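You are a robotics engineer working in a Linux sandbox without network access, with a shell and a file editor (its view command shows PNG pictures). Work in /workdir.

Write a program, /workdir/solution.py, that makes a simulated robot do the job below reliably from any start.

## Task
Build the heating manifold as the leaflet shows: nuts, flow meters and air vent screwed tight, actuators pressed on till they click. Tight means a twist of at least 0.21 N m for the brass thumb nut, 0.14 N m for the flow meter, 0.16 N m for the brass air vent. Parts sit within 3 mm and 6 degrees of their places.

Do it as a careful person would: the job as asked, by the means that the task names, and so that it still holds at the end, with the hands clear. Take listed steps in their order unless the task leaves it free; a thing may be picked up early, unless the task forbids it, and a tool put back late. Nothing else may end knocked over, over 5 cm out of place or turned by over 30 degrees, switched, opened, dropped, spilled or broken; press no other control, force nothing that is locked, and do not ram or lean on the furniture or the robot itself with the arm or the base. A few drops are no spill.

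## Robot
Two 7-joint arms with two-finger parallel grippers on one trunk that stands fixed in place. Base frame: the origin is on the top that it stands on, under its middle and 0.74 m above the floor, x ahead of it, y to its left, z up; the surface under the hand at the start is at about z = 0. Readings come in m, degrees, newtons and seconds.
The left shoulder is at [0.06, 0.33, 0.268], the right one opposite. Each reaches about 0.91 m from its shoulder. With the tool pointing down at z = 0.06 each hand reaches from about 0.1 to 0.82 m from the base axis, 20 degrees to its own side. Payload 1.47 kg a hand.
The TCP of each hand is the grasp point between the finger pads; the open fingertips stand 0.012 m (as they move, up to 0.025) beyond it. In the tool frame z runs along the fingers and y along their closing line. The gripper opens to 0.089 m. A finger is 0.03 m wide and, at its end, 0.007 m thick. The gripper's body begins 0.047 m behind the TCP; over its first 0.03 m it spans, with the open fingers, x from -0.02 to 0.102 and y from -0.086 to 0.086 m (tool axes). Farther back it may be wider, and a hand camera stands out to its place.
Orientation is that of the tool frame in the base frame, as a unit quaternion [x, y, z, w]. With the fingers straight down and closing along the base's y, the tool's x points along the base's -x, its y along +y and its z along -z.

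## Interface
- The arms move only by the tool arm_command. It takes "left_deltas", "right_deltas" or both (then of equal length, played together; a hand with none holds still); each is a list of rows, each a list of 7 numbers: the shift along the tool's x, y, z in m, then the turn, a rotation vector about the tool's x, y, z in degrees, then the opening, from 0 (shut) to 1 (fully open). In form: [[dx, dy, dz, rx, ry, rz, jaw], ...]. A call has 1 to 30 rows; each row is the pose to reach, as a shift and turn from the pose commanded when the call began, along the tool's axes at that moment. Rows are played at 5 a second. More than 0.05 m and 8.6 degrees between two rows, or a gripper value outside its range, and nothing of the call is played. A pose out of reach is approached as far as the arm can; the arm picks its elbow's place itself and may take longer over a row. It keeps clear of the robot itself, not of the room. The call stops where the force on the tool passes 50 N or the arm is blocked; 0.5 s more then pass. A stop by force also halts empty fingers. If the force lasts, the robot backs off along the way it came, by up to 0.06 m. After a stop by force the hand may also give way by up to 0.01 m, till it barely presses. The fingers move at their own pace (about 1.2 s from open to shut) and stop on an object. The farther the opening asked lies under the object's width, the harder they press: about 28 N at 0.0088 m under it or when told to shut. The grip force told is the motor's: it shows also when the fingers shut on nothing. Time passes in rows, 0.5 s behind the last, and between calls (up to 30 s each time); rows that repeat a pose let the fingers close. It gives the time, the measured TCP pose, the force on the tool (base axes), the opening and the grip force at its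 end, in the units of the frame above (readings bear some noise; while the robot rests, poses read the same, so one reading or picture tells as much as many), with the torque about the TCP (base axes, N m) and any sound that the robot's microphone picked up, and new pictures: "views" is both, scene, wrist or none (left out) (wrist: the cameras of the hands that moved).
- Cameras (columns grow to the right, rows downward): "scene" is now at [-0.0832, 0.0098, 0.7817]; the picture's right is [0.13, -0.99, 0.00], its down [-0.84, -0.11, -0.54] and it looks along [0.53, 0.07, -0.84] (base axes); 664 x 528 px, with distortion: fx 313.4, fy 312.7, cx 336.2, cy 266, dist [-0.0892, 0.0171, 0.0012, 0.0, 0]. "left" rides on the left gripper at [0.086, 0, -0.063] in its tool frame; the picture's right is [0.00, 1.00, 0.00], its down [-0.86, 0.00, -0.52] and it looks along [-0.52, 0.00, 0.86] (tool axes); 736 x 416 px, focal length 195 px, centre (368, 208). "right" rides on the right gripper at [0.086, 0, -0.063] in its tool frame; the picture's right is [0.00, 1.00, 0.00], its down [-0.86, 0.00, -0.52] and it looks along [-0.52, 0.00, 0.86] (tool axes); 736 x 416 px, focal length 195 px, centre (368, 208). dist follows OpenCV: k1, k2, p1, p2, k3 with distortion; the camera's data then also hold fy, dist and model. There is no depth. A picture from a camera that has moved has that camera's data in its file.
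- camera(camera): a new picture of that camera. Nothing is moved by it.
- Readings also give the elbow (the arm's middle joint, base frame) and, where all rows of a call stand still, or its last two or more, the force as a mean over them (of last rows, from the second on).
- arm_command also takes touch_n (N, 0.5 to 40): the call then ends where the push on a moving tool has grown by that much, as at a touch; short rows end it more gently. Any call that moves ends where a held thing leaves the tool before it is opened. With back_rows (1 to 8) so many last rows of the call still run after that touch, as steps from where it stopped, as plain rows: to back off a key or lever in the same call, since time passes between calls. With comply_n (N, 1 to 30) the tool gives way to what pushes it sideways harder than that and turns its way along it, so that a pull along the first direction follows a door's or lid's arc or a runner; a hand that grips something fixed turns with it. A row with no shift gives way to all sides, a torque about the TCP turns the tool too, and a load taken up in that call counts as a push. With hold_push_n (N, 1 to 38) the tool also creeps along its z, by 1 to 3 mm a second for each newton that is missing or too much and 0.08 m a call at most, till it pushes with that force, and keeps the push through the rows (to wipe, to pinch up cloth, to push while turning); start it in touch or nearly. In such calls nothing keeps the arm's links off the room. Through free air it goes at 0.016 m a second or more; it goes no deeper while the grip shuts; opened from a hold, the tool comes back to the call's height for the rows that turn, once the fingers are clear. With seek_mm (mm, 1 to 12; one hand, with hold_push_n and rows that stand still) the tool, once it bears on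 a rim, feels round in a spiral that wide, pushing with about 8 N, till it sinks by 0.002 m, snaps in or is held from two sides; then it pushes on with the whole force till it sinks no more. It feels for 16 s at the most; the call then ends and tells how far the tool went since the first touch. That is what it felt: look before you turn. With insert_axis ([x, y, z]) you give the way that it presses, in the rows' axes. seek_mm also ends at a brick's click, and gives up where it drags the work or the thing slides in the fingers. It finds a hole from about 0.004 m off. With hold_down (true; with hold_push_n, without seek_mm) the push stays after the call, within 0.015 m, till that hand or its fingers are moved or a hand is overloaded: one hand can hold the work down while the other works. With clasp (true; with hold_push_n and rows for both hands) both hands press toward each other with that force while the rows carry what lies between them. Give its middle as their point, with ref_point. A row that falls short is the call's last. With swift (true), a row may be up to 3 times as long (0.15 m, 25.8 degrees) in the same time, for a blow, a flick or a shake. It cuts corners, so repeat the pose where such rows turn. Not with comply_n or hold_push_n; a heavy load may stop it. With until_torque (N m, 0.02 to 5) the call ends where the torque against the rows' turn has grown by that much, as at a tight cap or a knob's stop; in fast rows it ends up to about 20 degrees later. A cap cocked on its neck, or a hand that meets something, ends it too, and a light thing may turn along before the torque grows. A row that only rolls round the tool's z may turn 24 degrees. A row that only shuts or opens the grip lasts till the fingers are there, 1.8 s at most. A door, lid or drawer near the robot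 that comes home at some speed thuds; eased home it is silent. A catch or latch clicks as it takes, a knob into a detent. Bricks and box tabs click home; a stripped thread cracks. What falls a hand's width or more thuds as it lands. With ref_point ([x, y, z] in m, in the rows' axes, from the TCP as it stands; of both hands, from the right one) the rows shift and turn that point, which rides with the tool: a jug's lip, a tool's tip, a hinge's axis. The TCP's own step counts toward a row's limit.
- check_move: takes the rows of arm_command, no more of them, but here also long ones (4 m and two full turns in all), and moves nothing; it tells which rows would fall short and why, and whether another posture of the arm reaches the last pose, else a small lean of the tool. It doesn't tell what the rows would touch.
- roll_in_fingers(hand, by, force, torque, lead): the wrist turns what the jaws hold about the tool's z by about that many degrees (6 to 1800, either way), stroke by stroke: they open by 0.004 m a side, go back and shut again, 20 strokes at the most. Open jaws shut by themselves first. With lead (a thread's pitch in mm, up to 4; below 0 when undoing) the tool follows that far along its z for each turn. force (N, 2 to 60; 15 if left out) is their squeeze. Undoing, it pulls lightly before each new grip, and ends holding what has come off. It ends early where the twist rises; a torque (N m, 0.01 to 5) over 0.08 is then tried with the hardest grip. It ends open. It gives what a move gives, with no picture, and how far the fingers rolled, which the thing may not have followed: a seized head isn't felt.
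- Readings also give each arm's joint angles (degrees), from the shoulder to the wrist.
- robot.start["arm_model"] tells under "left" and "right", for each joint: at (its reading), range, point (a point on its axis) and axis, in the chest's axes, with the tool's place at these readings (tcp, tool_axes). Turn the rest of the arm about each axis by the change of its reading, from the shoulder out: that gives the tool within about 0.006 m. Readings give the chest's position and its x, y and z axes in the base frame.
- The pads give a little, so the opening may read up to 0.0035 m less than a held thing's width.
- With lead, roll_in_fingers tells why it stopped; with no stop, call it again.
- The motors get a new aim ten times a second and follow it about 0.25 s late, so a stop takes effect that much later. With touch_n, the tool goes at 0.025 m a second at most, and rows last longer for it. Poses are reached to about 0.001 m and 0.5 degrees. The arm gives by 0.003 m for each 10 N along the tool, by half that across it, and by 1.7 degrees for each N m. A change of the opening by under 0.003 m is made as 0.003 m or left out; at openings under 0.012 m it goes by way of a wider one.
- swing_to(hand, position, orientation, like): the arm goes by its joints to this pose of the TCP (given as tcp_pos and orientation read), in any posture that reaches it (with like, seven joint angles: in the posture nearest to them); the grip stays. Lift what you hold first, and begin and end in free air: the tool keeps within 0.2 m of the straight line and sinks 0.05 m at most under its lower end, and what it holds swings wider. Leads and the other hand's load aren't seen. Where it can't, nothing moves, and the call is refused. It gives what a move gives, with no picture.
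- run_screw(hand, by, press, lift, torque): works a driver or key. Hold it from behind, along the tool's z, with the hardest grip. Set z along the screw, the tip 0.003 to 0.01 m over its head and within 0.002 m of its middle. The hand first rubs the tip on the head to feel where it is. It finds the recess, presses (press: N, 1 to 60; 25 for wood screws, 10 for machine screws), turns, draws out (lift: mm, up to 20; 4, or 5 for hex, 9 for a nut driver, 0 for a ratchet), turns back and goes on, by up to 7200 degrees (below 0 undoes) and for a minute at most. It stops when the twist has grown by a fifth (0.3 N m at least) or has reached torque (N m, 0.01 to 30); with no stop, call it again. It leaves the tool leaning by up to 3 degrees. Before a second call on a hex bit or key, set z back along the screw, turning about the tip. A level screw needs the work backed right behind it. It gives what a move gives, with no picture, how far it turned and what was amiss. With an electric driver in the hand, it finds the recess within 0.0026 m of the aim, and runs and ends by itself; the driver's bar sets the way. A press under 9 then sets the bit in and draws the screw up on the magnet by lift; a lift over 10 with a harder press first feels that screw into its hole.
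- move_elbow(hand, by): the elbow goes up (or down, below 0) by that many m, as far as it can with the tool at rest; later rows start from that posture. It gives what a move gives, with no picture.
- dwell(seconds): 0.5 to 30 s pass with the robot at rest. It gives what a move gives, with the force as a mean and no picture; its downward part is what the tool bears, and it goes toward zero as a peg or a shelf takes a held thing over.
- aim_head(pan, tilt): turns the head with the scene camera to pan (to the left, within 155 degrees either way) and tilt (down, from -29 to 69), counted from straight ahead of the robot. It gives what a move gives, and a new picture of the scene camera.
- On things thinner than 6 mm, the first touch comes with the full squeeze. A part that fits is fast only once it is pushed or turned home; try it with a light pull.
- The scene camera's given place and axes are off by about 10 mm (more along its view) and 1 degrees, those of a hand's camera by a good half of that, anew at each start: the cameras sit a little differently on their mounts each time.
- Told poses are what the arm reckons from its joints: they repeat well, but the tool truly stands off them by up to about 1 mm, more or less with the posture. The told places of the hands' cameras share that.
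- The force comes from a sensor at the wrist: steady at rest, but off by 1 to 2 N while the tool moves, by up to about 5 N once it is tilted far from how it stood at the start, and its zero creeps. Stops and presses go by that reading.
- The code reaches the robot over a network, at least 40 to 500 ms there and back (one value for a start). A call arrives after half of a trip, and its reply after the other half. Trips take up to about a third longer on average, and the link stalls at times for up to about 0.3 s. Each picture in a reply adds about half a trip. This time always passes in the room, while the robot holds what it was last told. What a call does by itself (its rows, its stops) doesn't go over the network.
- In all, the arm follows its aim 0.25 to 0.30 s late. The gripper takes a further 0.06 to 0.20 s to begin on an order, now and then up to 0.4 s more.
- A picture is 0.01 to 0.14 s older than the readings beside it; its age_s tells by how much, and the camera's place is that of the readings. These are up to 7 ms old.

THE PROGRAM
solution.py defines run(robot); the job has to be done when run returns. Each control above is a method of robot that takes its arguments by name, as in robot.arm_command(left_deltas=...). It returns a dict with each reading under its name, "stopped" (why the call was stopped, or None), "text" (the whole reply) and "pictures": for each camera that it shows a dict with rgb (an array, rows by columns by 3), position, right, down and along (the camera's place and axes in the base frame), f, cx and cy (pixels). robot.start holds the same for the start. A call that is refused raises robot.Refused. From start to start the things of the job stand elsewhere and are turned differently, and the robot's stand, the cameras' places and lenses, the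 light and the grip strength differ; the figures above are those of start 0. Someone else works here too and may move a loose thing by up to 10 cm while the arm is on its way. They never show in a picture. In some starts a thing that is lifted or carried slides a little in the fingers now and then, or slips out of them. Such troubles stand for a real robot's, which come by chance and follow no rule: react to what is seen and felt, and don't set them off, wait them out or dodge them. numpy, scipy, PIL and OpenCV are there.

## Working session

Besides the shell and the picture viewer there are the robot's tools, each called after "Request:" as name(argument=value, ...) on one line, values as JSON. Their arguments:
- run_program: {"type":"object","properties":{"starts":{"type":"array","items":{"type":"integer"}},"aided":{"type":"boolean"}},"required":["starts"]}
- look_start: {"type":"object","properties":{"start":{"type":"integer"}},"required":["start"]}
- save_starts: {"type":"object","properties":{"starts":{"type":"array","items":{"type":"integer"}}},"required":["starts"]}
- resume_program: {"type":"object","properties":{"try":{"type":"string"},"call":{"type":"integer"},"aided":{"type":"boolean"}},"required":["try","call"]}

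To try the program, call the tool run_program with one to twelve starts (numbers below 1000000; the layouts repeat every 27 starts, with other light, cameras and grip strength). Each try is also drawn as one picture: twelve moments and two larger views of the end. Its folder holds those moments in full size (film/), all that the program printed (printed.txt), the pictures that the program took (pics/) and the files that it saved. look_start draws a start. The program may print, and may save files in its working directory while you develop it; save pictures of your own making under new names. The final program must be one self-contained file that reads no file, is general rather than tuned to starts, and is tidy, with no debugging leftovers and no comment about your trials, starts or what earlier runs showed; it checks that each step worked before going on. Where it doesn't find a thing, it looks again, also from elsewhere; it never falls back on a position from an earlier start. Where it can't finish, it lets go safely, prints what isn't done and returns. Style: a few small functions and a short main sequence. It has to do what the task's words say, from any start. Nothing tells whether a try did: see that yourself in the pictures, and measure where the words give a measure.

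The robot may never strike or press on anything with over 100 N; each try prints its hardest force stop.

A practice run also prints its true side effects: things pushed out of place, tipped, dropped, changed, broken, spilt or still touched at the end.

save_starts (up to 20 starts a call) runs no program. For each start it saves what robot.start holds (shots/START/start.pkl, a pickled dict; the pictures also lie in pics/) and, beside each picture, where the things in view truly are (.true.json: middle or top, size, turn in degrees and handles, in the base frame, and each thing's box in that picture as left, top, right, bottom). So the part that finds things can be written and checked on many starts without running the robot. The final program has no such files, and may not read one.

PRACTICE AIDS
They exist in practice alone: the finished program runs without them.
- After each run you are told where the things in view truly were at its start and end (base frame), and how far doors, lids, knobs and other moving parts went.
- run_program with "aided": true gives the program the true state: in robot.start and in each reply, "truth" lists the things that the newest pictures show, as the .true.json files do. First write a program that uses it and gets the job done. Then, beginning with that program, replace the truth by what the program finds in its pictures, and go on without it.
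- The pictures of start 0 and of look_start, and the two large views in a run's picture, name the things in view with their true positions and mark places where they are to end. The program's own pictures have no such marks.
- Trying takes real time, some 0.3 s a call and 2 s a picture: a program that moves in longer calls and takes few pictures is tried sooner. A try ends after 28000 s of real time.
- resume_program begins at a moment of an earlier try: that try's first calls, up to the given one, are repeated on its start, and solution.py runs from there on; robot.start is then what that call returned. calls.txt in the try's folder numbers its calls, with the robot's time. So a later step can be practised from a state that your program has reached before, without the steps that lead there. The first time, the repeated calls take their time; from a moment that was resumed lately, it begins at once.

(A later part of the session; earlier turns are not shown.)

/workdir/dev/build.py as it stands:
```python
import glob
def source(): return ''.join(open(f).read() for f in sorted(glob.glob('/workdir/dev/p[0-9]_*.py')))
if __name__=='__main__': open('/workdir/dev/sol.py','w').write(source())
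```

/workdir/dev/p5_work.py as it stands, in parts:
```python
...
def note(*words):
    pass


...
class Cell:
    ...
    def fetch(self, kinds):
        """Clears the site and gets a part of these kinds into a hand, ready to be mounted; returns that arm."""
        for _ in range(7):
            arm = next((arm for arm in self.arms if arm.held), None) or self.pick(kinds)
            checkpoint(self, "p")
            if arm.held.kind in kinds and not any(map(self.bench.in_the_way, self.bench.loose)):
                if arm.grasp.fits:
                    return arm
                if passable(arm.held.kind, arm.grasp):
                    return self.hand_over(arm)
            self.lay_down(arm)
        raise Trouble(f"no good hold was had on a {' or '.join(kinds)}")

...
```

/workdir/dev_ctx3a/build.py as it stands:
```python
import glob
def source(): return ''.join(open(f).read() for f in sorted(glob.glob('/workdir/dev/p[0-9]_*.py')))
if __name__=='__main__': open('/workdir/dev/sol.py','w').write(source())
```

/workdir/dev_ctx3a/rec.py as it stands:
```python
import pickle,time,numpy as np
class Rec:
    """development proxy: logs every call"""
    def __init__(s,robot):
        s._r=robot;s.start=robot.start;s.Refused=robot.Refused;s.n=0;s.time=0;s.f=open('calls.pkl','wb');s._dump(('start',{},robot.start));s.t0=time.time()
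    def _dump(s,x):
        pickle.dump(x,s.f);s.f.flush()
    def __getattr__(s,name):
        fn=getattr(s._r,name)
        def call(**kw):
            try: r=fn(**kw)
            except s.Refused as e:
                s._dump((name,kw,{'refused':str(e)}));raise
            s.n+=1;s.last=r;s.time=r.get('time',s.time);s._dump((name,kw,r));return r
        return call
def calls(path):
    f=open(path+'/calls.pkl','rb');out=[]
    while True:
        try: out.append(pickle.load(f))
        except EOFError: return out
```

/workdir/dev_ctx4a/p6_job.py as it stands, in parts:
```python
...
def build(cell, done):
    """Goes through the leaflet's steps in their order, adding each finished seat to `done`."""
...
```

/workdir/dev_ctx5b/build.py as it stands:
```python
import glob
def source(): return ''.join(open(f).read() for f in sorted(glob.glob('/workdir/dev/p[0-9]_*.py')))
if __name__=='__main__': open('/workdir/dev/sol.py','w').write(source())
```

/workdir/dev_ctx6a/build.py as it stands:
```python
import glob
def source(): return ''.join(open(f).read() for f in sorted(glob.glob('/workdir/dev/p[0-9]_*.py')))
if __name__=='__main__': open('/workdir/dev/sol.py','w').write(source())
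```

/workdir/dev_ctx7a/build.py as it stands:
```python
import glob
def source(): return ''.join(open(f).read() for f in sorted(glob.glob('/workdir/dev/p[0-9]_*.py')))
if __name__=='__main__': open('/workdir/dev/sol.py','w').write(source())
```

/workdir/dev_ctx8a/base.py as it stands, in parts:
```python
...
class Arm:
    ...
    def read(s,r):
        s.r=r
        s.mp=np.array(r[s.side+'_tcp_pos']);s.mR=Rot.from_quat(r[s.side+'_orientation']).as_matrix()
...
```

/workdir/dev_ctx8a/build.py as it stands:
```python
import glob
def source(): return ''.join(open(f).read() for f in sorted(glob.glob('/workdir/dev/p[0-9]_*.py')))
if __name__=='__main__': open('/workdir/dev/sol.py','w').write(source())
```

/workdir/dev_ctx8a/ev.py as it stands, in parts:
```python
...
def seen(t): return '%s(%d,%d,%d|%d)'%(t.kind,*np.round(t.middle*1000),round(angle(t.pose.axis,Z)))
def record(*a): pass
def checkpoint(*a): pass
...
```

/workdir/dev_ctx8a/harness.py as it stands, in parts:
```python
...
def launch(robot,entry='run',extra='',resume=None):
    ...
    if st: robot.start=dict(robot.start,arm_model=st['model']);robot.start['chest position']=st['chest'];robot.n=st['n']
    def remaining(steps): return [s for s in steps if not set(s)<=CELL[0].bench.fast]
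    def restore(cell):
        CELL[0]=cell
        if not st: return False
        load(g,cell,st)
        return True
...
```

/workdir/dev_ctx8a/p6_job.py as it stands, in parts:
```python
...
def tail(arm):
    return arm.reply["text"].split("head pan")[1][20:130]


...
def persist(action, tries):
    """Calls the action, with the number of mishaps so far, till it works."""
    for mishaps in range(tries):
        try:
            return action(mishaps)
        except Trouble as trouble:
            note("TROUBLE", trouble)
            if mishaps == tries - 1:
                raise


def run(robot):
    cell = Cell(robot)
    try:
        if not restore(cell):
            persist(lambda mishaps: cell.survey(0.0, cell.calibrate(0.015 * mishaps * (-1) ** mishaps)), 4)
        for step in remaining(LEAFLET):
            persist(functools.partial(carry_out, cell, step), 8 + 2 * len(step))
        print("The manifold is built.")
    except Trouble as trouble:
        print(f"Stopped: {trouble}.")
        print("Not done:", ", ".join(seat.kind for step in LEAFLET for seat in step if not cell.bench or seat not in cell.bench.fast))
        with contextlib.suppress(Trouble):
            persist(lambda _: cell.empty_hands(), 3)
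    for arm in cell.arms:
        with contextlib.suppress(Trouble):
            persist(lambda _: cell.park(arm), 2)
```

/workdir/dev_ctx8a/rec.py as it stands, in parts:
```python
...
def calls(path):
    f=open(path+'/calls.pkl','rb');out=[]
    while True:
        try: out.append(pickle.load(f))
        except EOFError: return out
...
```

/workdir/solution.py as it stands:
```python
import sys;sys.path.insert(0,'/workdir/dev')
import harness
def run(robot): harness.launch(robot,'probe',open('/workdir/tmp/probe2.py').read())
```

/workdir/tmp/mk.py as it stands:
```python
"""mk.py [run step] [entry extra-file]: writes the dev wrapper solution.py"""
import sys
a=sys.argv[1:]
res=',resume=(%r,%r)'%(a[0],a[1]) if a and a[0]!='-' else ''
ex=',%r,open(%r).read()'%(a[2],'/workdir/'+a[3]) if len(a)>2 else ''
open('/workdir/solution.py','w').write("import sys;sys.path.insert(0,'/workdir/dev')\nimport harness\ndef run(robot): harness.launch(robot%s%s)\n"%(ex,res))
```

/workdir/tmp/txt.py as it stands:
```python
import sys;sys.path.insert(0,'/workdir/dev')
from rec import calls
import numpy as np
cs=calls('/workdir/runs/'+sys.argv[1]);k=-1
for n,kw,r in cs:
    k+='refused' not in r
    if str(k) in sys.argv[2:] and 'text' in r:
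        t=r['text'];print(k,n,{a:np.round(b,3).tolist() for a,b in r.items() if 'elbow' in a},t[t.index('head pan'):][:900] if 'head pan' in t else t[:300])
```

```bash
cd /workdir; cat > tmp/stops.py <<'EOF'
import sys,glob,collections,re;sys.path.insert(0,'/workdir/dev')
import rec,numpy as np
for p in sorted(glob.glob('/workdir/runs/%s_*'%sys.argv[1])):
    cs=rec.calls(p);n=0;big=[]
    for name,kw,r in cs[1:]:
        if 'refused' in r: big.append((n,'refused',r['refused'][:50]));continue
        n+=1;s=r.get('stopped') or ''
        f=max([np.linalg.norm(r[k]) for k in r if k.endswith('ft_force')] or [0])
        fs=[float(x) for x in re.findall(r'([\d.]+) N\b',s)]
        if f>40 or fs and max(fs)>25 or 'force' in s and 'touch_n' not in kw: big.append((n,name,round(f),[k for k in kw if 'deltas' not in k],re.sub(r'stopped in row|the force on the tool','',s)[:70]))
    if big: print(p[-3:],*big[:4],sep='\n   ')
EOF
python3 tmp/stops.py 025 | cut -c1-200
```

```text
162
   (564, 'arm_command', 1, ['touch_n'], ' 15 (right hand):  passed its limit at 50 N (the readings are from aft')
165
   (577, 'refused', 'it found no way there; nothing moved')
   (627, 'refused', 'it found no way there; nothing moved')
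   (629, 'refused', 'it found no way there; nothing moved')
174
   (517, 'arm_command', 1, ['touch_n'], ' 14 (right hand):  passed its limit at 50 N (the readings are from aft')
179
   (200, 'arm_command', 2, [], ' 18 (right hand):  passed its limit at 54 N (the readings are from aft')
```

```bash
cd /workdir; grep "^\[5[56][0-9] \|^\[57[0-9] " runs/025_start162/notes.txt | cut -c1-200; echo; grep "^\[5[0-3][0-9] " runs/025_start174/notes.txt | cut -c1-200; python3 tmp/txt.py 025_start162 564 | cut -c1-700
```

```text
[550 1689s] track [-0.04,-0.17] -0.0181 base [409.0,49.7] [0.83,0.53] [1.29,0.45] [0.44,0.28]
[550 1689s] inspect collar(454,49,101|0){-1.0,0.8,0.5|0} [0.22,-0.0,-0.54] [-0.0,0.0,0.0] [1.94,0.6]
[550 1689s] === step 11
[555 1697s] take collar(192,-280,10|19){0.7,0.5,0.8|-1} right tilt 24 cost 137 fits 0 spare 16
[561 1707s] hold collar(208,-280,75|19){1.6,-0.0,1.0|-1} 1.73 0.491 31
[566 1723s] laid down collar(243,-50,16|0)
[571 1731s] take collar(241,-53,16|0){0.5,0.2,0.3|0} right tilt 0 cost 0 fits 1 spare 16
[577 1742s] hold collar(242,-54,84|0){0.4,0.8,-0.3|0} 1.63 0.494 29.9

[502 1709s] track [-0.24,0.05] 0.0186 base [408.5,-0.1] [0.53,0.53] [1.31,0.45] [1.13,0.3]
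[502 1709s] inspect collar(454,0,101|0){1.1,0.4,0.8|0} [-0.19,0.4,-0.82] [-0.0,-0.0,-0.0] [1.95,0.54]
[502 1709s] === step 11
[508 1721s] take collar(199,-359,12|24){-0.7,0.8,0.4|-1} right tilt 29 cost 192 fits 0 spare 16
[514 1734s] hold collar(212,-374,75|24){-0.6,-0.2,0.1|-1} 1.75 0.655 30.4
[519 1750s] laid down collar(243,-76,24|90){-0.7,24.6,-8.2|-90}
[525 1766s] take collar(241,-74,24|90){0.4,0.3,0.7|0} right tilt 0 cost 117 fits 0 spare 16
[531 1779s] hold collar(240,-75,93|90){0.2,1.0,-0.6|0} 1.72 0.529 30.4
564 arm_command {'left_elbow': [-0.064, 0.189, 0.499], 'right_elbow': [0.065, -0.295, 0.564]} head pan, tilt: [6.6, 58.0]
stops so far: 1, the hardest at 50 N
stopped in row 15 (right hand): the force on the tool passed its limit at 50 N (the readings are from after the stop); the commanded pose is now the measured one
```

```bash
cd /workdir; cat > tmp/clean.py <<'EOF'
"""writes the self-contained solution.py: the built source without the development hooks"""
import sys,ast,re;sys.path.insert(0,'/workdir/dev')
import build
src=build.source();lines=src.split('\n');drop=set()
for node in ast.walk(ast.parse(src)):
    hook=isinstance(node,ast.Expr) and isinstance(node.value,ast.Call) and getattr(node.value.func,'id','') in('note','record','checkpoint')
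    if hook: drop|=set(range(node.lineno-1,node.end_lineno))
    if isinstance(node,ast.FunctionDef) and node.name in('note','tail'): drop|=set(range(node.lineno-1,node.end_lineno+2))
s='\n'.join(l for k,l in enumerate(lines) if k not in drop)
def sub(a,b):
    global s
    assert s.count(a)==1,(a,s.count(a));s=s.replace(a,b)
s=re.sub(r'( +)else:\n(?!\1 )','',s)
sub('        if not restore(cell):\n    ','')
sub('remaining(LEAFLET)','LEAFLET')
sub('except Trouble as trouble:\n            if mishaps','except Trouble:\n            if mishaps')
compile(s,'solution.py','exec')
for w in('note(','seen(','record(','checkpoint','restore','remaining','tail('): assert w not in s,w
open(sys.argv[1] if sys.argv[1:] else '/workdir/solution.py','w').write(s);print(len(s.split('\n')),'lines')
EOF
python3 tmp/clean.py tmp/sol.py; python3 -m pyflakes tmp/sol.py 2>&1 | head; python3 - <<'EOF'
import sys,difflib;sys.path.insert(0,'/workdir/dev')
import build
d=[l for l in difflib.unified_diff(build.source().split('\n'),open('/workdir/tmp/sol.py').read().split('\n'),n=0,lineterm='') if not l.startswith('@@') and not l.strip('-+ ').startswith(('note(','record(','checkpoint('))]
print('\n'.join(d))
EOF
```

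```text
1857 lines
python3.13: No module named pyflakes
--- 
+++ 
-def note(*words):
-    pass
-
-
-                else:
-             *(likeness(thing, pictures, bench.others(thing)) for thing in things[:3]))
-
-
-def tail(arm):
-    return arm.reply["text"].split("head pan")[1][20:130]
-        except Trouble as trouble:
+        except Trouble:
-        if not restore(cell):
-            persist(lambda mishaps: cell.survey(0.0, cell.calibrate(0.015 * mishaps * (-1) ** mishaps)), 4)
-        for step in remaining(LEAFLET):
+        persist(lambda mishaps: cell.survey(0.0, cell.calibrate(0.015 * mishaps * (-1) ** mishaps)), 4)
+        for step in LEAFLET:
```

```bash
cd /workdir; python3 tmp/mk.py; cp -r dev dev_ctx9a; cat solution.py
```

```text
import sys;sys.path.insert(0,'/workdir/dev')
import harness
def run(robot): harness.launch(robot)
```

Request:
run_program(starts=[189,192,194,195,201,204,206,207,210,212,213,215], aided=true)

```text
start 189: the program ran to its end; ended at 2395 s after 791 calls; force stops 0; side effects: none; picture: runs/027_start189/film.png
truly, at the start (base frame, m): red flow bar middle [0.485, 0.441, 0.047], turned 11.0 degrees; blue return bar middle [0.286, 0.373, 0.047], turned 90.0 degrees; clamp strap middle [0.199, 0.256, 0.012], turned -159.0 degrees; clamp strap middle [0.245, -0.055, 0.014], turned 65.0 degrees; red lock collar middle [0.194, -0.279, 0.011], turned -122.0 degrees; red lock collar middle [0.417, -0.375, 0.016], turned 8.0 degrees; red lock collar middle [0.534, -0.372, 0.016], turned -156.0 degrees; red thermometer middle [0.358, -0.29, 0.025], turned -60.0 degrees; blue thermometer middle [0.313, -0.394, 0.012], turned 174.0 degrees; brass thumb nut middle [0.195, 0.089, 0.009], turned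 -163.0 degrees; brass thumb nut middle [0.209, -0.198, 0.016], turned -128.0 degrees; flow meter middle [0.531, -0.31, 0.02], turned -157.0 degrees; flow meter middle [0.365, -0.143, 0.02], turned -143.0 degrees; flow meter middle [0.464, -0.362, 0.02], turned 99.0 degrees; brass air vent middle [0.248, -0.394, 0.02], turned -60.0 degrees; white actuator middle [0.334, -0.208, 0.03], turned 87.0 degrees
truly, at the end (base frame, m): red flow bar middle [0.453, 0.05, 0.06], turned -90.0 degrees; blue return bar middle [0.363, 0.048, 0.06], turned -90.0 degrees; clamp strap middle [0.408, -0.039, 0.079], turned 89.0 degrees; clamp strap middle [0.407, 0.138, 0.079], turned 90.0 degrees; red lock collar middle [0.454, -0.001, 0.102], turned -164.0 degrees; red lock collar middle [0.453, 0.05, 0.102], turned 6.0 degrees; red lock collar middle [0.452, 0.1, 0.102], turned -120.0 degrees; red thermometer middle [0.454, -0.078, 0.094], turned -59.0 degrees; blue thermometer middle [0.363, -0.079, 0.094], turned -177.0 degrees; brass thumb nut middle [0.408, -0.038, 0.094], turned 164.0 degrees; brass thumb nut middle [0.408, 0.138, 0.094], turned -140.0 degrees; flow meter middle [0.453, 0.0, 0.112], turned -101.0 degrees; flow meter middle [0.453, 0.1, 0.112], turned -108.0 degrees; flow meter middle [0.453, 0.05, 0.112], turned -56.0 degrees; brass air vent middle [0.452, 0.178, 0.109], turned -80.0 degrees; white actuator middle [0.363, 0.098, 0.107], turned -148.0 degrees
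The manifold is built.

start 192: the program ran to its end; ended at 4257 s after 1539 calls; force stops 0; side effects: none; picture: runs/027_start192/film.png
truly, at the start (base frame, m): red flow bar middle [0.421, 0.463, 0.047], turned -40.0 degrees; blue return bar middle [0.259, 0.222, 0.03], turned 167.0 degrees; clamp strap middle [0.218, 0.133, 0.017], turned 0.0 degrees; clamp strap middle [0.159, 0.089, 0.014], turned 168.0 degrees; red lock collar middle [0.169, -0.339, 0.016], turned 171.0 degrees; red lock collar middle [0.481, -0.264, 0.016], turned 36.0 degrees; red lock collar middle [0.528, -0.206, 0.016], turned 38.0 degrees; red thermometer middle [0.346, -0.176, 0.025], turned -86.0 degrees; blue thermometer middle [0.502, -0.334, 0.025], turned -39.0 degrees; brass thumb nut middle [0.231, 0.351, 0.016], turned 91.0 degrees; brass thumb nut middle [0.227, -0.302, 0.016], turned 98.0 degrees; flow meter middle [0.226, -0.012, 0.02], turned -140.0 degrees; flow meter middle [0.29, -0.187, 0.02], turned 115.0 degrees; flow meter middle [0.341, -0.296, 0.02], turned 128.0 degrees; brass air vent middle [0.035, -0.094, 0.016], turned 173.0 degrees; white actuator middle [0.413, -0.138, 0.03], turned 123.0 degrees
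truly, at the end (base frame, m): red flow bar middle [0.404, 0.052, 0.06], turned -90.0 degrees; blue return bar middle [0.315, 0.045, 0.061], turned -90.0 degrees; clamp strap middle [0.36, 0.136, 0.079], turned 90.0 degrees; clamp strap middle [0.359, -0.04, 0.079], turned 90.0 degrees; red lock collar middle [0.403, 0.002, 0.102], turned -147.0 degrees; red lock collar middle [0.405, 0.101, 0.102], turned -2.0 degrees; red lock collar middle [0.405, 0.052, 0.102], turned 49.0 degrees; red thermometer middle [0.347, -0.176, 0.025], turned -86.0 degrees; blue thermometer middle [0.503, -0.335, 0.025], turned -39.0 degrees; brass thumb nut middle [0.359, -0.039, 0.094], turned 1.0 degrees; brass thumb nut middle [0.359, 0.137, 0.094], turned 36.0 degrees; flow meter middle [0.405, 0.102, 0.112], turned 104.0 degrees; flow meter middle [0.404, 0.052, 0.112], turned -107.0 degrees; flow meter middle [0.404, 0.002, 0.112], turned -95.0 degrees; brass air vent middle [0.405, 0.18, 0.109], turned 177.0 degrees; white actuator middle [0.314, 0.093, 0.111], turned -33.0 degrees
Stopped: the actuator does not sit on its seat.
Not done: actuator, actuator, actuator, red thermometer, blue thermometer

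start 194: the program ran to its end; ended at 3279 s after 1063 calls; force stops 0; side effects: none; picture: runs/027_start194/film.png
truly, at the start (base frame, m): red flow bar middle [0.385, 0.506, 0.022], turned -162.0 degrees; blue return bar middle [0.408, 0.295, 0.051], turned 0.0 degrees; clamp strap middle [0.247, 0.194, 0.014], turned -54.0 degrees; clamp strap middle [0.273, -0.096, 0.017], turned 169.0 degrees; red lock collar middle [0.42, -0.377, 0.016], turned 92.0 degrees; red lock collar middle [0.201, -0.287, 0.013], turned -157.0 degrees; red lock collar middle [0.398, -0.298, 0.016], turned 151.0 degrees; red thermometer middle [0.503, -0.268, 0.025], turned 163.0 degrees; blue thermometer middle [0.351, -0.394, 0.012], turned 42.0 degrees; brass thumb nut middle [0.201, 0.101, 0.012], turned -100.0 degrees; brass thumb nut middle [0.211, -0.105, 0.016], turned 111.0 degrees; flow meter middle [0.349, -0.281, 0.02], turned -118.0 degrees; flow meter middle [0.218, -0.364, 0.019], turned -94.0 degrees; flow meter middle [0.283, -0.389, 0.016], turned -104.0 degrees; brass air vent middle [0.48, -0.199, 0.025], turned -59.0 degrees; white actuator middle [0.368, -0.168, 0.03], turned 40.0 degrees
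truly, at the end (base frame, m): red flow bar middle [0.453, 0.05, 0.06], turned -90.0 degrees; blue return bar middle [0.364, 0.05, 0.06], turned -90.0 degrees; clamp strap middle [0.409, -0.037, 0.079], turned -90.0 degrees; clamp strap middle [0.407, 0.139, 0.079], turned 90.0 degrees; red lock collar middle [0.42, -0.377, 0.016], turned 92.0 degrees; red lock collar middle [0.199, -0.286, 0.012], turned -158.0 degrees; red lock collar middle [0.398, -0.298, 0.016], turned 151.0 degrees; red thermometer middle [0.503, -0.268, 0.025], turned 163.0 degrees; blue thermometer middle [0.351, -0.394, 0.012], turned 42.0 degrees; brass thumb nut middle [0.408, -0.038, 0.094], turned -90.0 degrees; brass thumb nut middle [0.408, 0.138, 0.094], turned 76.0 degrees; flow meter middle [0.453, 0.05, 0.112], turned -104.0 degrees; flow meter middle [0.535, 0.041, 0.039], turned 42.0 degrees; flow meter middle [0.453, 0.1, 0.112], turned -111.0 degrees; brass air vent middle [0.48, -0.199, 0.025], turned -59.0 degrees; white actuator middle [0.368, -0.168, 0.03], turned 40.0 degrees
Stopped: no meter was found that can be taken.
Not done: meter, collar, collar, collar, vent, actuator, actuator, actuator, red thermometer, blue thermometer

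start 195: the program ran to its end; ended at 2312 s after 806 calls; force stops 0; side effects: none; picture: runs/027_start195/film.png
truly, at the start (base frame, m): red flow bar middle [0.408, 0.285, 0.051], turned 0.0 degrees; blue return bar middle [0.24, 0.221, 0.047], turned -175.0 degrees; clamp strap middle [0.221, -0.04, 0.012], turned 91.0 degrees; clamp strap middle [0.268, -0.135, 0.017], turned 0.0 degrees; red lock collar middle [0.3, -0.263, 0.016], turned 104.0 degrees; red lock collar middle [0.444, -0.241, 0.016], turned -63.0 degrees; red lock collar middle [0.22, -0.479, 0.016], turned -150.0 degrees; red thermometer middle [0.453, -0.376, 0.027], turned -24.0 degrees; blue thermometer middle [0.336, -0.457, 0.025], turned -177.0 degrees; brass thumb nut middle [0.427, 0.149, 0.016], turned 172.0 degrees; brass thumb nut middle [0.252, -0.285, 0.016], turned 77.0 degrees; flow meter middle [0.245, -0.379, 0.02], turned 96.0 degrees; flow meter middle [0.128, -0.122, 0.011], turned 147.0 degrees; flow meter middle [0.308, -0.35, 0.02], turned -98.0 degrees; brass air vent middle [0.407, -0.309, 0.025], turned -173.0 degrees; white actuator middle [0.55, -0.425, 0.03], turned 138.0 degrees
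truly, at the end (base frame, m): red flow bar middle [0.454, -0.05, 0.06], turned -90.0 degrees; blue return bar middle [0.364, -0.052, 0.06], turned -90.0 degrees; clamp strap middle [0.409, -0.139, 0.079], turned 90.0 degrees; clamp strap middle [0.409, 0.039, 0.079], turned -90.0 degrees; red lock collar middle [0.454, 0.001, 0.102], turned 131.0 degrees; red lock collar middle [0.454, -0.049, 0.102], turned -62.0 degrees; red lock collar middle [0.454, -0.101, 0.102], turned -153.0 degrees; red thermometer middle [0.455, -0.178, 0.094], turned -150.0 degrees; blue thermometer middle [0.364, -0.179, 0.094], turned -172.0 degrees; brass thumb nut middle [0.408, 0.038, 0.094], turned 142.0 degrees; brass thumb nut middle [0.408, -0.138, 0.094], turned 42.0 degrees; flow meter middle [0.454, -0.05, 0.112], turned -114.0 degrees; flow meter middle [0.454, 0.0, 0.112], turned 132.0 degrees; flow meter middle [0.454, -0.1, 0.112], turned -124.0 degrees; brass air vent middle [0.454, 0.078, 0.109], turned -43.0 degrees; white actuator middle [0.364, -0.002, 0.107], turned -107.0 degrees
The manifold is built.

start 201: the program ran to its end; ended at 3507 s after 1401 calls; force stops 0; side effects: none; picture: runs/027_start201/film.png
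truly, at the start (base frame, m): red flow bar middle [0.433, 0.404, 0.048], turned -139.0 degrees; blue return bar middle [0.408, 0.245, 0.051], turned 0.0 degrees; clamp strap middle [0.234, 0.098, 0.014], turned -36.0 degrees; clamp strap middle [0.237, -0.068, 0.014], turned 141.0 degrees; red lock collar middle [0.396, -0.362, 0.016], turned 118.0 degrees; red lock collar middle [0.332, -0.434, 0.014], turned -12.0 degrees; red lock collar middle [0.2, -0.358, 0.012], turned -155.0 degrees; red thermometer middle [0.261, -0.251, 0.025], turned 103.0 degrees; blue thermometer middle [0.254, -0.437, 0.016], turned 18.0 degrees; brass thumb nut middle [0.216, 0.208, 0.016], turned -135.0 degrees; brass thumb nut middle [0.548, -0.335, 0.016], turned -158.0 degrees; flow meter middle [0.194, -0.295, 0.016], turned -154.0 degrees; flow meter middle [0.407, -0.417, 0.018], turned 161.0 degrees; flow meter middle [0.493, -0.399, 0.02], turned -82.0 degrees; brass air vent middle [0.091, -0.196, 0.016], turned -172.0 degrees; white actuator middle [0.287, -0.341, 0.03], turned 58.0 degrees
truly, at the end (base frame, m): red flow bar middle [0.454, -0.003, 0.06], turned 90.0 degrees; blue return bar middle [0.364, 0.0, 0.06], turned -90.0 degrees; clamp strap middle [0.409, -0.088, 0.079], turned -90.0 degrees; clamp strap middle [0.41, 0.087, 0.079], turned 90.0 degrees; red lock collar middle [0.453, 0.047, 0.102], turned 82.0 degrees; red lock collar middle [0.454, -0.003, 0.102], turned 29.0 degrees; red lock collar middle [0.454, -0.053, 0.102], turned -138.0 degrees; red thermometer middle [0.273, -0.259, 0.021], turned 104.0 degrees; blue thermometer middle [0.254, -0.437, 0.016], turned 18.0 degrees; brass thumb nut middle [0.408, -0.088, 0.094], turned -162.0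 degrees; brass thumb nut middle [0.409, 0.088, 0.094], turned 166.0 degrees; flow meter middle [0.454, -0.003, 0.112], turned 74.0 degrees; flow meter middle [0.454, 0.047, 0.112], turned -107.0 degrees; flow meter middle [0.454, -0.053, 0.112], turned -75.0 degrees; brass air vent middle [0.244, 0.049, 0.037], turned -168.0 degrees; white actuator middle [0.287, -0.341, 0.03], turned 58.0 degrees
Stopped: the vent did not slide onto its seat.
Not done: vent, actuator, actuator, actuator, red thermometer, blue thermometer

start 204: the program ran to its end; ended at 2670 s after 854 calls; force stops 0; side effects: none; picture: runs/027_start204/film.png
truly, at the start (base frame, m): red flow bar middle [0.342, 0.398, 0.05], turned -21.0 degrees; blue return bar middle [0.408, 0.295, 0.051], turned 0.0 degrees; clamp strap middle [0.241, 0.149, 0.017], turned -165.0 degrees; clamp strap middle [0.257, -0.133, 0.017], turned -14.0 degrees; red lock collar middle [0.374, -0.141, 0.016], turned -34.0 degrees; red lock collar middle [0.328, -0.253, 0.016], turned -90.0 degrees; red lock collar middle [0.457, -0.275, 0.016], turned 73.0 degrees; red thermometer middle [0.573, -0.334, 0.025], turned 57.0 degrees; blue thermometer middle [0.464, -0.439, 0.016], turned 161.0 degrees; brass thumb nut middle [0.217, 0.293, 0.016], turned 53.0 degrees; brass thumb nut middle [0.332, -0.308, 0.016], turned 4.0 degrees; flow meter middle [0.403, -0.301, 0.02], turned 4.0 degrees; flow meter middle [0.158, -0.258, 0.011], turned -44.0 degrees; flow meter middle [0.259, -0.257, 0.02], turned -164.0 degrees; brass air vent middle [0.19, -0.143, 0.02], turned -177.0 degrees; white actuator middle [0.372, -0.394, 0.026], turned -114.0 degrees
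truly, at the end (base frame, m): red flow bar middle [0.454, 0.05, 0.06], turned -90.0 degrees; blue return bar middle [0.364, 0.05, 0.06], turned -90.0 degrees; clamp strap middle [0.409, -0.039, 0.079], turned -90.0 degrees; clamp strap middle [0.409, 0.139, 0.079], turned -90.0 degrees; red lock collar middle [0.454, -0.001, 0.102], turned -25.0 degrees; red lock collar middle [0.454, 0.1, 0.102], turned -51.0 degrees; red lock collar middle [0.453, 0.05, 0.102], turned 68.0 degrees; red thermometer middle [0.455, -0.079, 0.094], turned 58.0 degrees; blue thermometer middle [0.365, -0.079, 0.094], turned -74.0 degrees; brass thumb nut middle [0.408, -0.038, 0.094], turned 16.0 degrees; brass thumb nut middle [0.408, 0.138, 0.094], turned -30.0 degrees; flow meter middle [0.453, 0.1, 0.112], turned -75.0 degrees; flow meter middle [0.454, 0.0, 0.112], turned 11.0 degrees; flow meter middle [0.454, 0.05, 0.112], turned -94.0 degrees; brass air vent middle [0.453, 0.178, 0.109], turned 76.0 degrees; white actuator middle [0.364, 0.1, 0.107], turned -96.0 degrees
The manifold is built.

start 206: the program ran to its end; ended at 2734 s after 1036 calls; force stops 0; side effects: none; picture: runs/027_start206/film.png
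truly, at the start (base frame, m): red flow bar middle [0.434, 0.289, 0.048], turned -2.0 degrees; blue return bar middle [0.408, 0.245, 0.051], turned 0.0 degrees; clamp strap middle [0.2, 0.143, 0.012], turned 77.0 degrees; clamp strap middle [0.203, 0.081, 0.012], turned -99.0 degrees; red lock collar middle [0.229, -0.411, 0.016], turned -113.0 degrees; red lock collar middle [0.423, -0.436, 0.013], turned -105.0 degrees; red lock collar middle [0.222, -0.148, 0.016], turned 75.0 degrees; red thermometer middle [0.289, -0.443, 0.016], turned -53.0 degrees; blue thermometer middle [0.569, -0.279, 0.025], turned -109.0 degrees; brass thumb nut middle [0.281, 0.357, 0.016], turned -23.0 degrees; brass thumb nut middle [0.319, -0.187, 0.016], turned 13.0 degrees; flow meter middle [0.311, -0.377, 0.02], turned 179.0 degrees; flow meter middle [0.219, -0.336, 0.018], turned -85.0 degrees; flow meter middle [0.319, -0.317, 0.02], turned -157.0 degrees; brass air vent middle [0.253, -0.199, 0.025], turned 88.0 degrees; white actuator middle [0.233, 0.013, 0.03], turned 74.0 degrees
truly, at the end (base frame, m): red flow bar middle [0.454, 0.0, 0.06], turned -90.0 degrees; blue return bar middle [0.365, 0.0, 0.061], turned -90.0 degrees; clamp strap middle [0.41, -0.089, 0.079], turned 90.0 degrees; clamp strap middle [0.409, 0.088, 0.079], turned -90.0 degrees; red lock collar middle [0.455, -0.001, 0.102], turned -154.0 degrees; red lock collar middle [0.455, -0.05, 0.102], turned -66.0 degrees; red lock collar middle [0.454, 0.05, 0.102], turned 75.0 degrees; red thermometer middle [0.289, -0.443, 0.016], turned -53.0 degrees; blue thermometer middle [0.57, -0.279, 0.025], turned -109.0 degrees; brass thumb nut middle [0.409, -0.088, 0.094], turned -57.0 degrees; brass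 thumb nut middle [0.409, 0.088, 0.094], turned -11.0 degrees; flow meter middle [0.454, 0.0, 0.112], turned -93.0 degrees; flow meter middle [0.454, -0.05, 0.112], turned 115.0 degrees; flow meter middle [0.454, 0.05, 0.112], turned -104.0 degrees; brass air vent middle [0.453, 0.128, 0.109], turned 92.0 degrees; white actuator middle [0.234, 0.013, 0.03], turned 74.0 degrees
Stopped: the actuator did not click.
Not done: actuator, actuator, actuator, red thermometer, blue thermometer

start 207: the program ran to its end; ended at 2785 s after 1006 calls; force stops 0; side effects: none; picture: runs/027_start207/film.png
truly, at the start (base frame, m): red flow bar middle [0.385, 0.493, 0.048], turned -40.0 degrees; blue return bar middle [0.358, 0.345, 0.051], turned 0.0 degrees; clamp strap middle [0.168, 0.368, 0.017], turned 178.0 degrees; clamp strap middle [0.193, -0.019, 0.013], turned 86.0 degrees; red lock collar middle [0.426, -0.337, 0.013], turned -180.0 degrees; red lock collar middle [0.456, -0.256, 0.016], turned -17.0 degrees; red lock collar middle [0.257, -0.339, 0.012], turned 14.0 degrees; red thermometer middle [0.481, -0.342, 0.016], turned -54.0 degrees; blue thermometer middle [0.333, -0.339, 0.016], turned 68.0 degrees; brass thumb nut middle [0.172, 0.035, 0.016], turned -1.0 degrees; brass thumb nut middle [0.149, -0.124, 0.011], turned -162.0 degrees; flow meter middle [0.299, -0.236, 0.02], turned -23.0 degrees; flow meter middle [0.204, -0.307, 0.02], turned 164.0 degrees; flow meter middle [0.152, -0.221, 0.015], turned -65.0 degrees; brass air vent middle [0.379, -0.265, 0.025], turned -64.0 degrees; white actuator middle [0.363, -0.128, 0.03], turned 45.0 degrees
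truly, at the end (base frame, m): red flow bar middle [0.404, 0.1, 0.06], turned -90.0 degrees; blue return bar middle [0.313, 0.103, 0.06], turned -90.0 degrees; clamp strap middle [0.358, 0.189, 0.079], turned -89.0 degrees; clamp strap middle [0.358, 0.013, 0.079], turned 90.0 degrees; red lock collar middle [0.404, 0.05, 0.102], turned -168.0 degrees; red lock collar middle [0.403, 0.15, 0.102], turned 32.0 degrees; red lock collar middle [0.403, 0.099, 0.102], turned -95.0 degrees; red thermometer middle [0.404, -0.027, 0.094], turned -58.0 degrees; blue thermometer middle [0.313, -0.026, 0.094], turned 63.0 degrees; brass thumb nut middle [0.358, 0.188, 0.094], turned -42.0 degrees; brass thumb nut middle [0.358, 0.012, 0.094], turned 158.0 degrees; flow meter middle [0.404, 0.15, 0.112], turned -68.0 degrees; flow meter middle [0.404, 0.05, 0.112], turned -121.0 degrees; flow meter middle [0.404, 0.1, 0.112], turned 88.0 degrees; brass air vent middle [0.404, 0.228, 0.109], turned -53.0 degrees; white actuator middle [0.313, 0.053, 0.107], turned -99.0 degrees
The manifold is built.

start 210: the program ran to its end; ended at 2145 s after 779 calls; force stops 0; side effects: none; picture: runs/027_start210/film.png
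truly, at the start (base frame, m): red flow bar middle [0.408, 0.335, 0.051], turned 0.0 degrees; blue return bar middle [0.408, 0.245, 0.051], turned 0.0 degrees; clamp strap middle [0.221, 0.081, 0.012], turned 68.0 degrees; clamp strap middle [0.268, -0.085, 0.017], turned 0.0 degrees; red lock collar middle [0.333, -0.325, 0.016], turned -43.0 degrees; red lock collar middle [0.499, -0.446, 0.011], turned -24.0 degrees; red lock collar middle [0.461, -0.202, 0.016], turned -89.0 degrees; red thermometer middle [0.562, -0.379, 0.025], turned 106.0 degrees; blue thermometer middle [0.262, -0.401, 0.025], turned -123.0 degrees; brass thumb nut middle [0.343, 0.379, 0.016], turned -87.0 degrees; brass thumb nut middle [0.195, -0.3, 0.009], turned 59.0 degrees; flow meter middle [0.529, -0.261, 0.02], turned -74.0 degrees; flow meter middle [0.503, -0.341, 0.02], turned 147.0 degrees; flow meter middle [0.351, -0.191, 0.02], turned 152.0 degrees; brass air vent middle [0.434, -0.348, 0.025], turned 80.0 degrees; white actuator middle [0.262, -0.241, 0.03], turned -12.0 degrees
truly, at the end (base frame, m): red flow bar middle [0.452, 0.001, 0.06], turned -90.0 degrees; blue return bar middle [0.363, 0.001, 0.06], turned -90.0 degrees; clamp strap middle [0.409, -0.089, 0.079], turned 90.0 degrees; clamp strap middle [0.409, 0.09, 0.079], turned 90.0 degrees; red lock collar middle [0.452, 0.051, 0.102], turned -8.0 degrees; red lock collar middle [0.452, -0.048, 0.102], turned -11.0 degrees; red lock collar middle [0.453, 0.002, 0.102], turned -89.0 degrees; red thermometer middle [0.453, -0.127, 0.094], turned 105.0 degrees; blue thermometer middle [0.363, -0.127, 0.094], turned -131.0 degrees; brass thumb nut middle [0.408, 0.088, 0.094], turned -112.0 degrees; brass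 thumb nut middle [0.408, -0.088, 0.094], turned -3.0 degrees; flow meter middle [0.452, 0.001, 0.112], turned 8.0 degrees; flow meter middle [0.452, -0.049, 0.112], turned -94.0 degrees; flow meter middle [0.452, 0.051, 0.112], turned -102.0 degrees; brass air vent middle [0.452, 0.129, 0.109], turned 174.0 degrees; white actuator middle [0.363, 0.001, 0.107], turned -41.0 degrees
The manifold is built.

start 212: the program ran to its end; ended at 2191 s after 765 calls; force stops 0; side effects: none; picture: runs/027_start212/film.png
truly, at the start (base frame, m): red flow bar middle [0.408, 0.385, 0.051], turned 0.0 degrees; blue return bar middle [0.392, 0.306, 0.051], turned -5.0 degrees; clamp strap middle [0.229, 0.112, 0.013], turned 113.0 degrees; clamp strap middle [0.194, -0.333, 0.01], turned -164.0 degrees; red lock collar middle [0.223, -0.199, 0.016], turned 114.0 degrees; red lock collar middle [0.395, -0.19, 0.016], turned -5.0 degrees; red lock collar middle [0.472, -0.365, 0.016], turned -143.0 degrees; red thermometer middle [0.558, -0.241, 0.025], turned 102.0 degrees; blue thermometer middle [0.296, -0.238, 0.025], turned -96.0 degrees; brass thumb nut middle [0.336, -0.154, 0.016], turned 54.0 degrees; flow meter middle [0.471, -0.287, 0.02], turned -53.0 degrees; flow meter middle [0.418, -0.456, 0.011], turned -33.0 degrees; brass air vent middle [0.496, -0.145, 0.024], turned 57.0 degrees; white actuator middle [0.389, -0.315, 0.03], turned -174.0 degrees; white actuator middle [0.576, -0.334, 0.03], turned -59.0 degrees; white actuator middle [0.332, -0.375, 0.03], turned 74.0 degrees
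truly, at the end (base frame, m): red flow bar middle [0.453, 0.049, 0.06], turned -90.0 degrees; blue return bar middle [0.363, 0.049, 0.06], turned -90.0 degrees; clamp strap middle [0.408, 0.139, 0.079], turned 90.0 degrees; clamp strap middle [0.408, -0.039, 0.079], turned 90.0 degrees; red lock collar middle [0.453, -0.001, 0.102], turned 149.0 degrees; red lock collar middle [0.453, 0.049, 0.102], turned -17.0 degrees; red lock collar middle [0.453, 0.1, 0.102], turned -169.0 degrees; red thermometer middle [0.454, -0.078, 0.094], turned 102.0 degrees; blue thermometer middle [0.364, -0.078, 0.094], turned -90.0 degrees; brass thumb nut middle [0.408, -0.038, 0.094], turned -16.0 degrees; brass thumb nut middle [0.408, 0.138, 0.094], turned 25.0 degrees; flow meter middle [0.453, -0.001, 0.112], turned -6.0 degrees; flow meter middle [0.452, 0.099, 0.112], turned -75.0 degrees; flow meter middle [0.453, 0.049, 0.112], turned -80.0 degrees; brass air vent middle [0.452, 0.177, 0.109], turned -54.0 degrees; white actuator middle [0.363, -0.001, 0.107], turned -145.0 degrees
The manifold is built.

start 213: the program ran to its end; ended at 2435 s after 845 calls; force stops 0; side effects: none; picture: runs/027_start213/film.png
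truly, at the start (base frame, m): red flow bar middle [0.405, 0.42, 0.047], turned 167.0 degrees; blue return bar middle [0.468, 0.273, 0.05], turned -5.0 degrees; clamp strap middle [0.144, 0.077, 0.012], turned 40.0 degrees; clamp strap middle [0.215, -0.19, 0.017], turned 171.0 degrees; red lock collar middle [0.159, -0.014, 0.016], turned 81.0 degrees; red lock collar middle [0.165, -0.298, 0.016], turned -158.0 degrees; red lock collar middle [0.483, -0.354, 0.016], turned 107.0 degrees; red thermometer middle [0.201, -0.395, 0.025], turned -112.0 degrees; blue thermometer middle [0.372, -0.437, 0.016], turned -141.0 degrees; brass thumb nut middle [0.177, 0.207, 0.016], turned 2.0 degrees; brass thumb nut middle [0.151, -0.148, 0.012], turned 100.0 degrees; flow meter middle [0.145, -0.089, 0.011], turned -30.0 degrees; flow meter middle [0.445, -0.21, 0.02], turned -45.0 degrees; flow meter middle [0.387, -0.306, 0.02], turned -103.0 degrees; brass air vent middle [0.236, -0.531, 0.016], turned 77.0 degrees; white actuator middle [0.436, -0.422, 0.03], turned 165.0 degrees
truly, at the end (base frame, m): red flow bar middle [0.403, 0.001, 0.06], turned -90.0 degrees; blue return bar middle [0.314, 0.0, 0.06], turned -90.0 degrees; clamp strap middle [0.359, -0.09, 0.079], turned 90.0 degrees; clamp strap middle [0.36, 0.088, 0.079], turned 90.0 degrees; red lock collar middle [0.404, 0.001, 0.102], turned 74.0 degrees; red lock collar middle [0.404, -0.049, 0.102], turned 150.0 degrees; red lock collar middle [0.403, 0.05, 0.102], turned 104.0 degrees; red thermometer middle [0.404, -0.128, 0.094], turned -118.0 degrees; blue thermometer middle [0.314, -0.129, 0.094], turned -139.0 degrees; brass thumb nut middle [0.358, 0.088, 0.094], turned -37.0 degrees;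 brass thumb nut middle [0.358, -0.088, 0.094], turned 110.0 degrees; flow meter middle [0.403, -0.049, 0.112], turned 60.0 degrees; flow meter middle [0.403, 0.051, 0.112], turned -73.0 degrees; flow meter middle [0.403, 0.001, 0.112], turned -51.0 degrees; brass air vent middle [0.403, 0.129, 0.109], turned -87.0 degrees; white actuator middle [0.314, -0.05, 0.107], turned -70.0 degrees
The manifold is built.

start 215: the program ran to its end; ended at 1934 s after 592 calls; force stops 0; side effects: mf collar0 is still touched; picture: runs/027_start215/film.png
truly, at the start (base frame, m): red flow bar middle [0.387, 0.398, 0.048], turned 11.0 degrees; blue return bar middle [0.358, 0.245, 0.051], turned 0.0 degrees; clamp strap middle [0.143, 0.031, 0.012], turned 92.0 degrees; clamp strap middle [0.166, -0.146, 0.013], turned -141.0 degrees; red lock collar middle [0.201, -0.24, 0.016], turned -101.0 degrees; red lock collar middle [0.149, -0.245, 0.012], turned -25.0 degrees; red thermometer middle [0.163, -0.36, 0.025], turned 1.0 degrees; blue thermometer middle [0.432, -0.418, 0.025], turned 133.0 degrees; brass thumb nut middle [0.151, 0.144, 0.012], turned 30.0 degrees; brass thumb nut middle [0.398, -0.282, 0.016], turned -6.0 degrees; flow meter middle [0.338, -0.279, 0.02], turned -142.0 degrees; flow meter middle [0.254, -0.302, 0.02], turned -56.0 degrees; flow meter middle [0.264, -0.407, 0.02], turned -77.0 degrees; brass air vent middle [0.369, -0.566, 0.016], turned -89.0 degrees; white actuator middle [0.353, -0.215, 0.035], turned -90.0 degrees; white actuator middle [0.38, -0.396, 0.03], turned -30.0 degrees
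truly, at the end (base frame, m): red flow bar middle [0.403, -0.001, 0.06], turned -90.0 degrees; blue return bar middle [0.313, -0.001, 0.06], turned -90.0 degrees; clamp strap middle [0.359, 0.088, 0.079], turned 90.0 degrees; clamp strap middle [0.357, -0.089, 0.079], turned -91.0 degrees; red lock collar middle [0.159, 0.55, 0.277], turned -5.0 degrees; red lock collar middle [0.148, -0.245, 0.012], turned -24.0 degrees; red lock collar middle [0.165, -0.44, 0.012], turned -174.0 degrees; red thermometer middle [0.163, -0.36, 0.025], turned 1.0 degrees; blue thermometer middle [0.432, -0.418, 0.025], turned 133.0 degrees; brass thumb nut middle [0.358, -0.088, 0.094], turned -8.0 degrees; brass thumb nut middle [0.358, 0.088, 0.094], turned -42.0 degrees; flow meter middle [0.403, -0.001, 0.112], turned -98.0 degrees; flow meter middle [0.403, -0.051, 0.112], turned -78.0 degrees; flow meter middle [0.403, 0.049, 0.112], turned -69.0 degrees; brass air vent middle [0.369, -0.566, 0.016], turned -89.0 degrees; white actuator middle [0.353, -0.215, 0.035], turned -90.0 degrees
Stopped: the left arm was held up: it fell short.
Not done: collar, collar, collar, vent, actuator, actuator, actuator, red thermometer, blue thermometer
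```

```bash
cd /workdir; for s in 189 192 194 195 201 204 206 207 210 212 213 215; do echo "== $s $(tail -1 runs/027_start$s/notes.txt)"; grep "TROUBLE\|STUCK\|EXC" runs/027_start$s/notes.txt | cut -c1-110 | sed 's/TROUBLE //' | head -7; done
```

```text
== 189 [791 2395s] end real 3373 cpu 207
[153 379s] there is no room for the left hand
[205 481s] STUCK left [207.8,-196.8,143.4] [74.4,19.5,-0.1,106.1,0.0,54.3,-103.7] for [407.1,137.0,151.0]
== 192 [1539 4257s] end real 6718 cpu 952
[90 264s] the blue bar slipped
[110 310s] the blue bar slipped
[129 356s] the blue bar slipped
[210 524s] no blue bar was found that can be taken
[248 613s] no blue bar was found that can be taken
[300 792s] no blue bar was found that can be taken
[389 1058s] the blue bar does not sit on its seat
== 194 [1063 3278s] end real 3831 cpu 532
[118 331s] the red bar does not sit on its seat
[275 834s] the nut slipped
[374 1318s] the meter slipped
[428 1436s] the meter does not sit on its seat
[526 1771s] no meter was found that can be taken
[576 1888s] no meter was found that can be taken
[630 2042s] no meter was found that can be taken
== 195 [806 2312s] end real 3347 cpu 262
[294 1061s] the meter slipped
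[313 1091s] the meter slipped
[676 2063s] the actuator slipped
== 201 [1401 3507s] end real 5223 cpu 373
[127 314s] the blue bar does not sit on its seat
[139 337s] the left arm was held up: it fell short
[172 396s] the red bar does not sit on its seat
[184 418s] the left arm was held up: it fell short
[297 678s] the fingers did not close on the strap
[312 701s] the fingers did not close on the strap
[327 722s] the fingers did not close on the strap
== 204 [854 2670s] end real 3617 cpu 256
[146 371s] the fingers did not close on the strap
[170 419s] no strap was found that can be taken
== 206 [1036 2734s] end real 4061 cpu 305
[68 194s] the blue bar slipped
[112 292s] the fingers did not close on the red bar
[190 438s] the strap slipped
[421 1346s] the meter slipped
[677 1994s] the actuator did not click
[696 2029s] the actuator did not click
[715 2067s] the actuator did not click
== 207 [1006 2785s] end real 3707 cpu 320
[118 289s] the fingers did not close on the strap
[134 316s] the fingers did not close on the strap
[149 340s] the fingers did not close on the strap
[165 369s] the fingers did not close on the strap
[217 514s] the fingers did not close on the strap
[330 783s] no strap was found that can be taken
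[353 830s] the strap slipped
== 210 [779 2145s] end real 3051 cpu 238
== 212 [765 2191s] end real 3138 cpu 215
== 213 [845 2435s] end real 3548 cpu 218
[105 273s] the red bar does not sit on its seat
[117 294s] the left arm was held up: it fell short
[162 373s] the fingers did not close on the strap
== 215 [592 1934s] end real 2721 cpu 201
[93 274s] the red bar slipped
[142 409s] the red bar did not slide onto its seat
[162 461s] the red bar slipped
[214 572s] the strap slipped
[523 1824s] the left arm was held up: it fell short
[527 1831s] the left arm was held up: it fell short
[531 1837s] the left arm was held up: it fell short
```

```bash
cd /workdir; cat tmp/cl.py; grep "^\[5[0-3][0-9] " runs/027_start215/notes.txt | cut -c1-200; python3 tmp/cl.py 027_start215 516 532 | cut -c1-230; python3 tmp/txt.py 027_start215 522 523 | cut -c1-600
```

```text
import sys;sys.path.insert(0,'/workdir/dev')
from rec import calls
import numpy as np
from scipy.spatial.transform import Rotation
run,a,b=sys.argv[1],int(sys.argv[2]),int(sys.argv[3])
cs=calls('/workdir/runs/'+run);off=int(sys.argv[4]) if len(sys.argv)>4 else 0;k=off-1
for n,kw,r in cs:
    k+='refused' not in r
    if not a<=k<=b or n in('dwell','start'): continue
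    side='left' if ('left_deltas' in kw or kw.get('hand')=='left') else 'right'
    kk=' '.join('%s=%s'%(x[:7],len(v) if 'deltas' in x else np.round(v,2).tolist() if isinstance(v,list) else v) for x,v in kw.items())
    if 'text' in r and 'time' in r and n!='camera':
        R=Rotation.from_quat(r[side+'_orientation']).as_matrix()
        print(k,n[:4],kk,np.round(np.array(r[side+'_tcp_pos'])*1000,1).tolist(),'tilt%.0f'%np.degrees(np.arccos(min(1,-R[2,2]))),'F',r[side+'_ft_force'],'w%.1f'%(1000*r[side+'_grip_width']),'j',np.round(r[side+'_joint angles']).astype(int).tolist(),r['text'].split('head pan')[-1].split(']',1)[1].replace('\n',' ').replace('the force on the tool changed by as much as was asked; the commanded pose now lies on the row\'s line, as far along as the tool got','touch')[:260])
    else: print(k,n[:4],kk,r.get('refused',''))
[505 1705s] track [0.28,-0.8] 0.000382 base [358.2,-0.9] [0.57,0.58] [1.27,0.5] [1.72,0.35]
[505 1705s] inspect meter(403,-51,117|0){0.1,0.5,0.0|0} [0.5,0.05,-0.05] [0.0,0.0,-0.0] [1.13,0.3]
[508 1783s] roll [403.0,-50.4,122.7]  | fingers rolled: 1055.0 | strokes: 8 | stopped: the twist at the wrist rose to the torque asked for
[509 1795s] roll [403.0,-50.9,122.5]  | fingers rolled: 1.0 | strokes: 2 | stopped: the twist at the wrist rose to the torque asked for
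[511 1799s] === step 9
[515 1808s] take collar(200,-240,16|0){1.4,0.1,0.5|0} left tilt 12 cost 68 fits 1 spare 16
[521 1821s] hold collar(201,-232,82|0){0.4,-0.1,0.5|0} 1.43 0.346 30.8
[523 1824s] TROUBLE the left arm was held up: it fell short
[527 1831s] TROUBLE the left arm was held up: it fell short
[531 1837s] TROUBLE the left arm was held up: it fell short
[535 1844s] TROUBLE the left arm was held up: it fell short
[539 1850s] TROUBLE the left arm was held up: it fell short
516 arm_ left_de=6 [202.4, -224.2, 92.2] tilt12 F [-0.1, -0.4, -0.2] w46.0 j [39, 28, 38, 114, -21, 34, -8] 
517 arm_ left_de=15 touch_n=7 [200.8, -235.7, 37.8] tilt12 F [-0.2, -0.1, -0.4] w46.0 j [45, 36, 32, 112, -27, 28, -4] 
518 arm_ left_de=1 [200.7, -235.7, 38.0] tilt12 F [-0.2, -0.1, -0.1] w30.8 j [45, 36, 32, 112, -27, 28, -4] 
519 arm_ left_de=4 [200.2, -235.7, 45.8] tilt12 F [-0.3, -0.3, -0.4] w30.8 j [44, 35, 32, 112, -26, 29, -4] 
520 arm_ left_de=4 [201.6, -227.2, 105.3] tilt12 F [-0.2, -0.3, -0.4] w30.8 j [39, 27, 38, 113, -20, 35, -9] 
521 came camera=left 
522 arm_ left_de=1 [201.6, -227.3, 105.2] tilt12 F [-0.1, -0.3, -0.3] w30.8 j [39, 27, 38, 113, -20, 35, -9] 
523 arm_ left_de=15 [201.4, -227.8, 173.5] tilt12 F [-0.3, -0.3, -0.3] w30.8 j [35, 20, 43, 110, -14, 44, -13] 
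526 arm_ left_de=6 [201.7, -227.7, 173.2] tilt12 F [-0.3, -0.2, -0.4] w30.8 j [36, 20, 43, 110, -14, 44, -12] 
527 arm_ left_de=18 [201.7, -227.7, 173.2] tilt12 F [-0.3, -0.2, -0.4] w30.8 j [36, 20, 43, 110, -14, 44, -12] 
530 arm_ left_de=6 [201.7, -227.7, 173.2] tilt12 F [-0.4, -0.2, -0.5] w30.8 j [36, 20, 43, 110, -14, 44, -12] 
531 arm_ left_de=19 [201.7, -227.7, 173.2] tilt12 F [-0.4, -0.2, -0.5] w30.8 j [36, 20, 43, 110, -14, 44, -12] 
522 arm_command {'left_elbow': [0.171, 0.198, 0.511], 'right_elbow': [-0.102, -0.219, 0.492]} head pan, tilt: [-4.7, 63.6]
523 arm_command {'left_elbow': [0.152, 0.221, 0.529], 'right_elbow': [-0.102, -0.219, 0.492]} head pan, tilt: [-4.7, 63.6]
```

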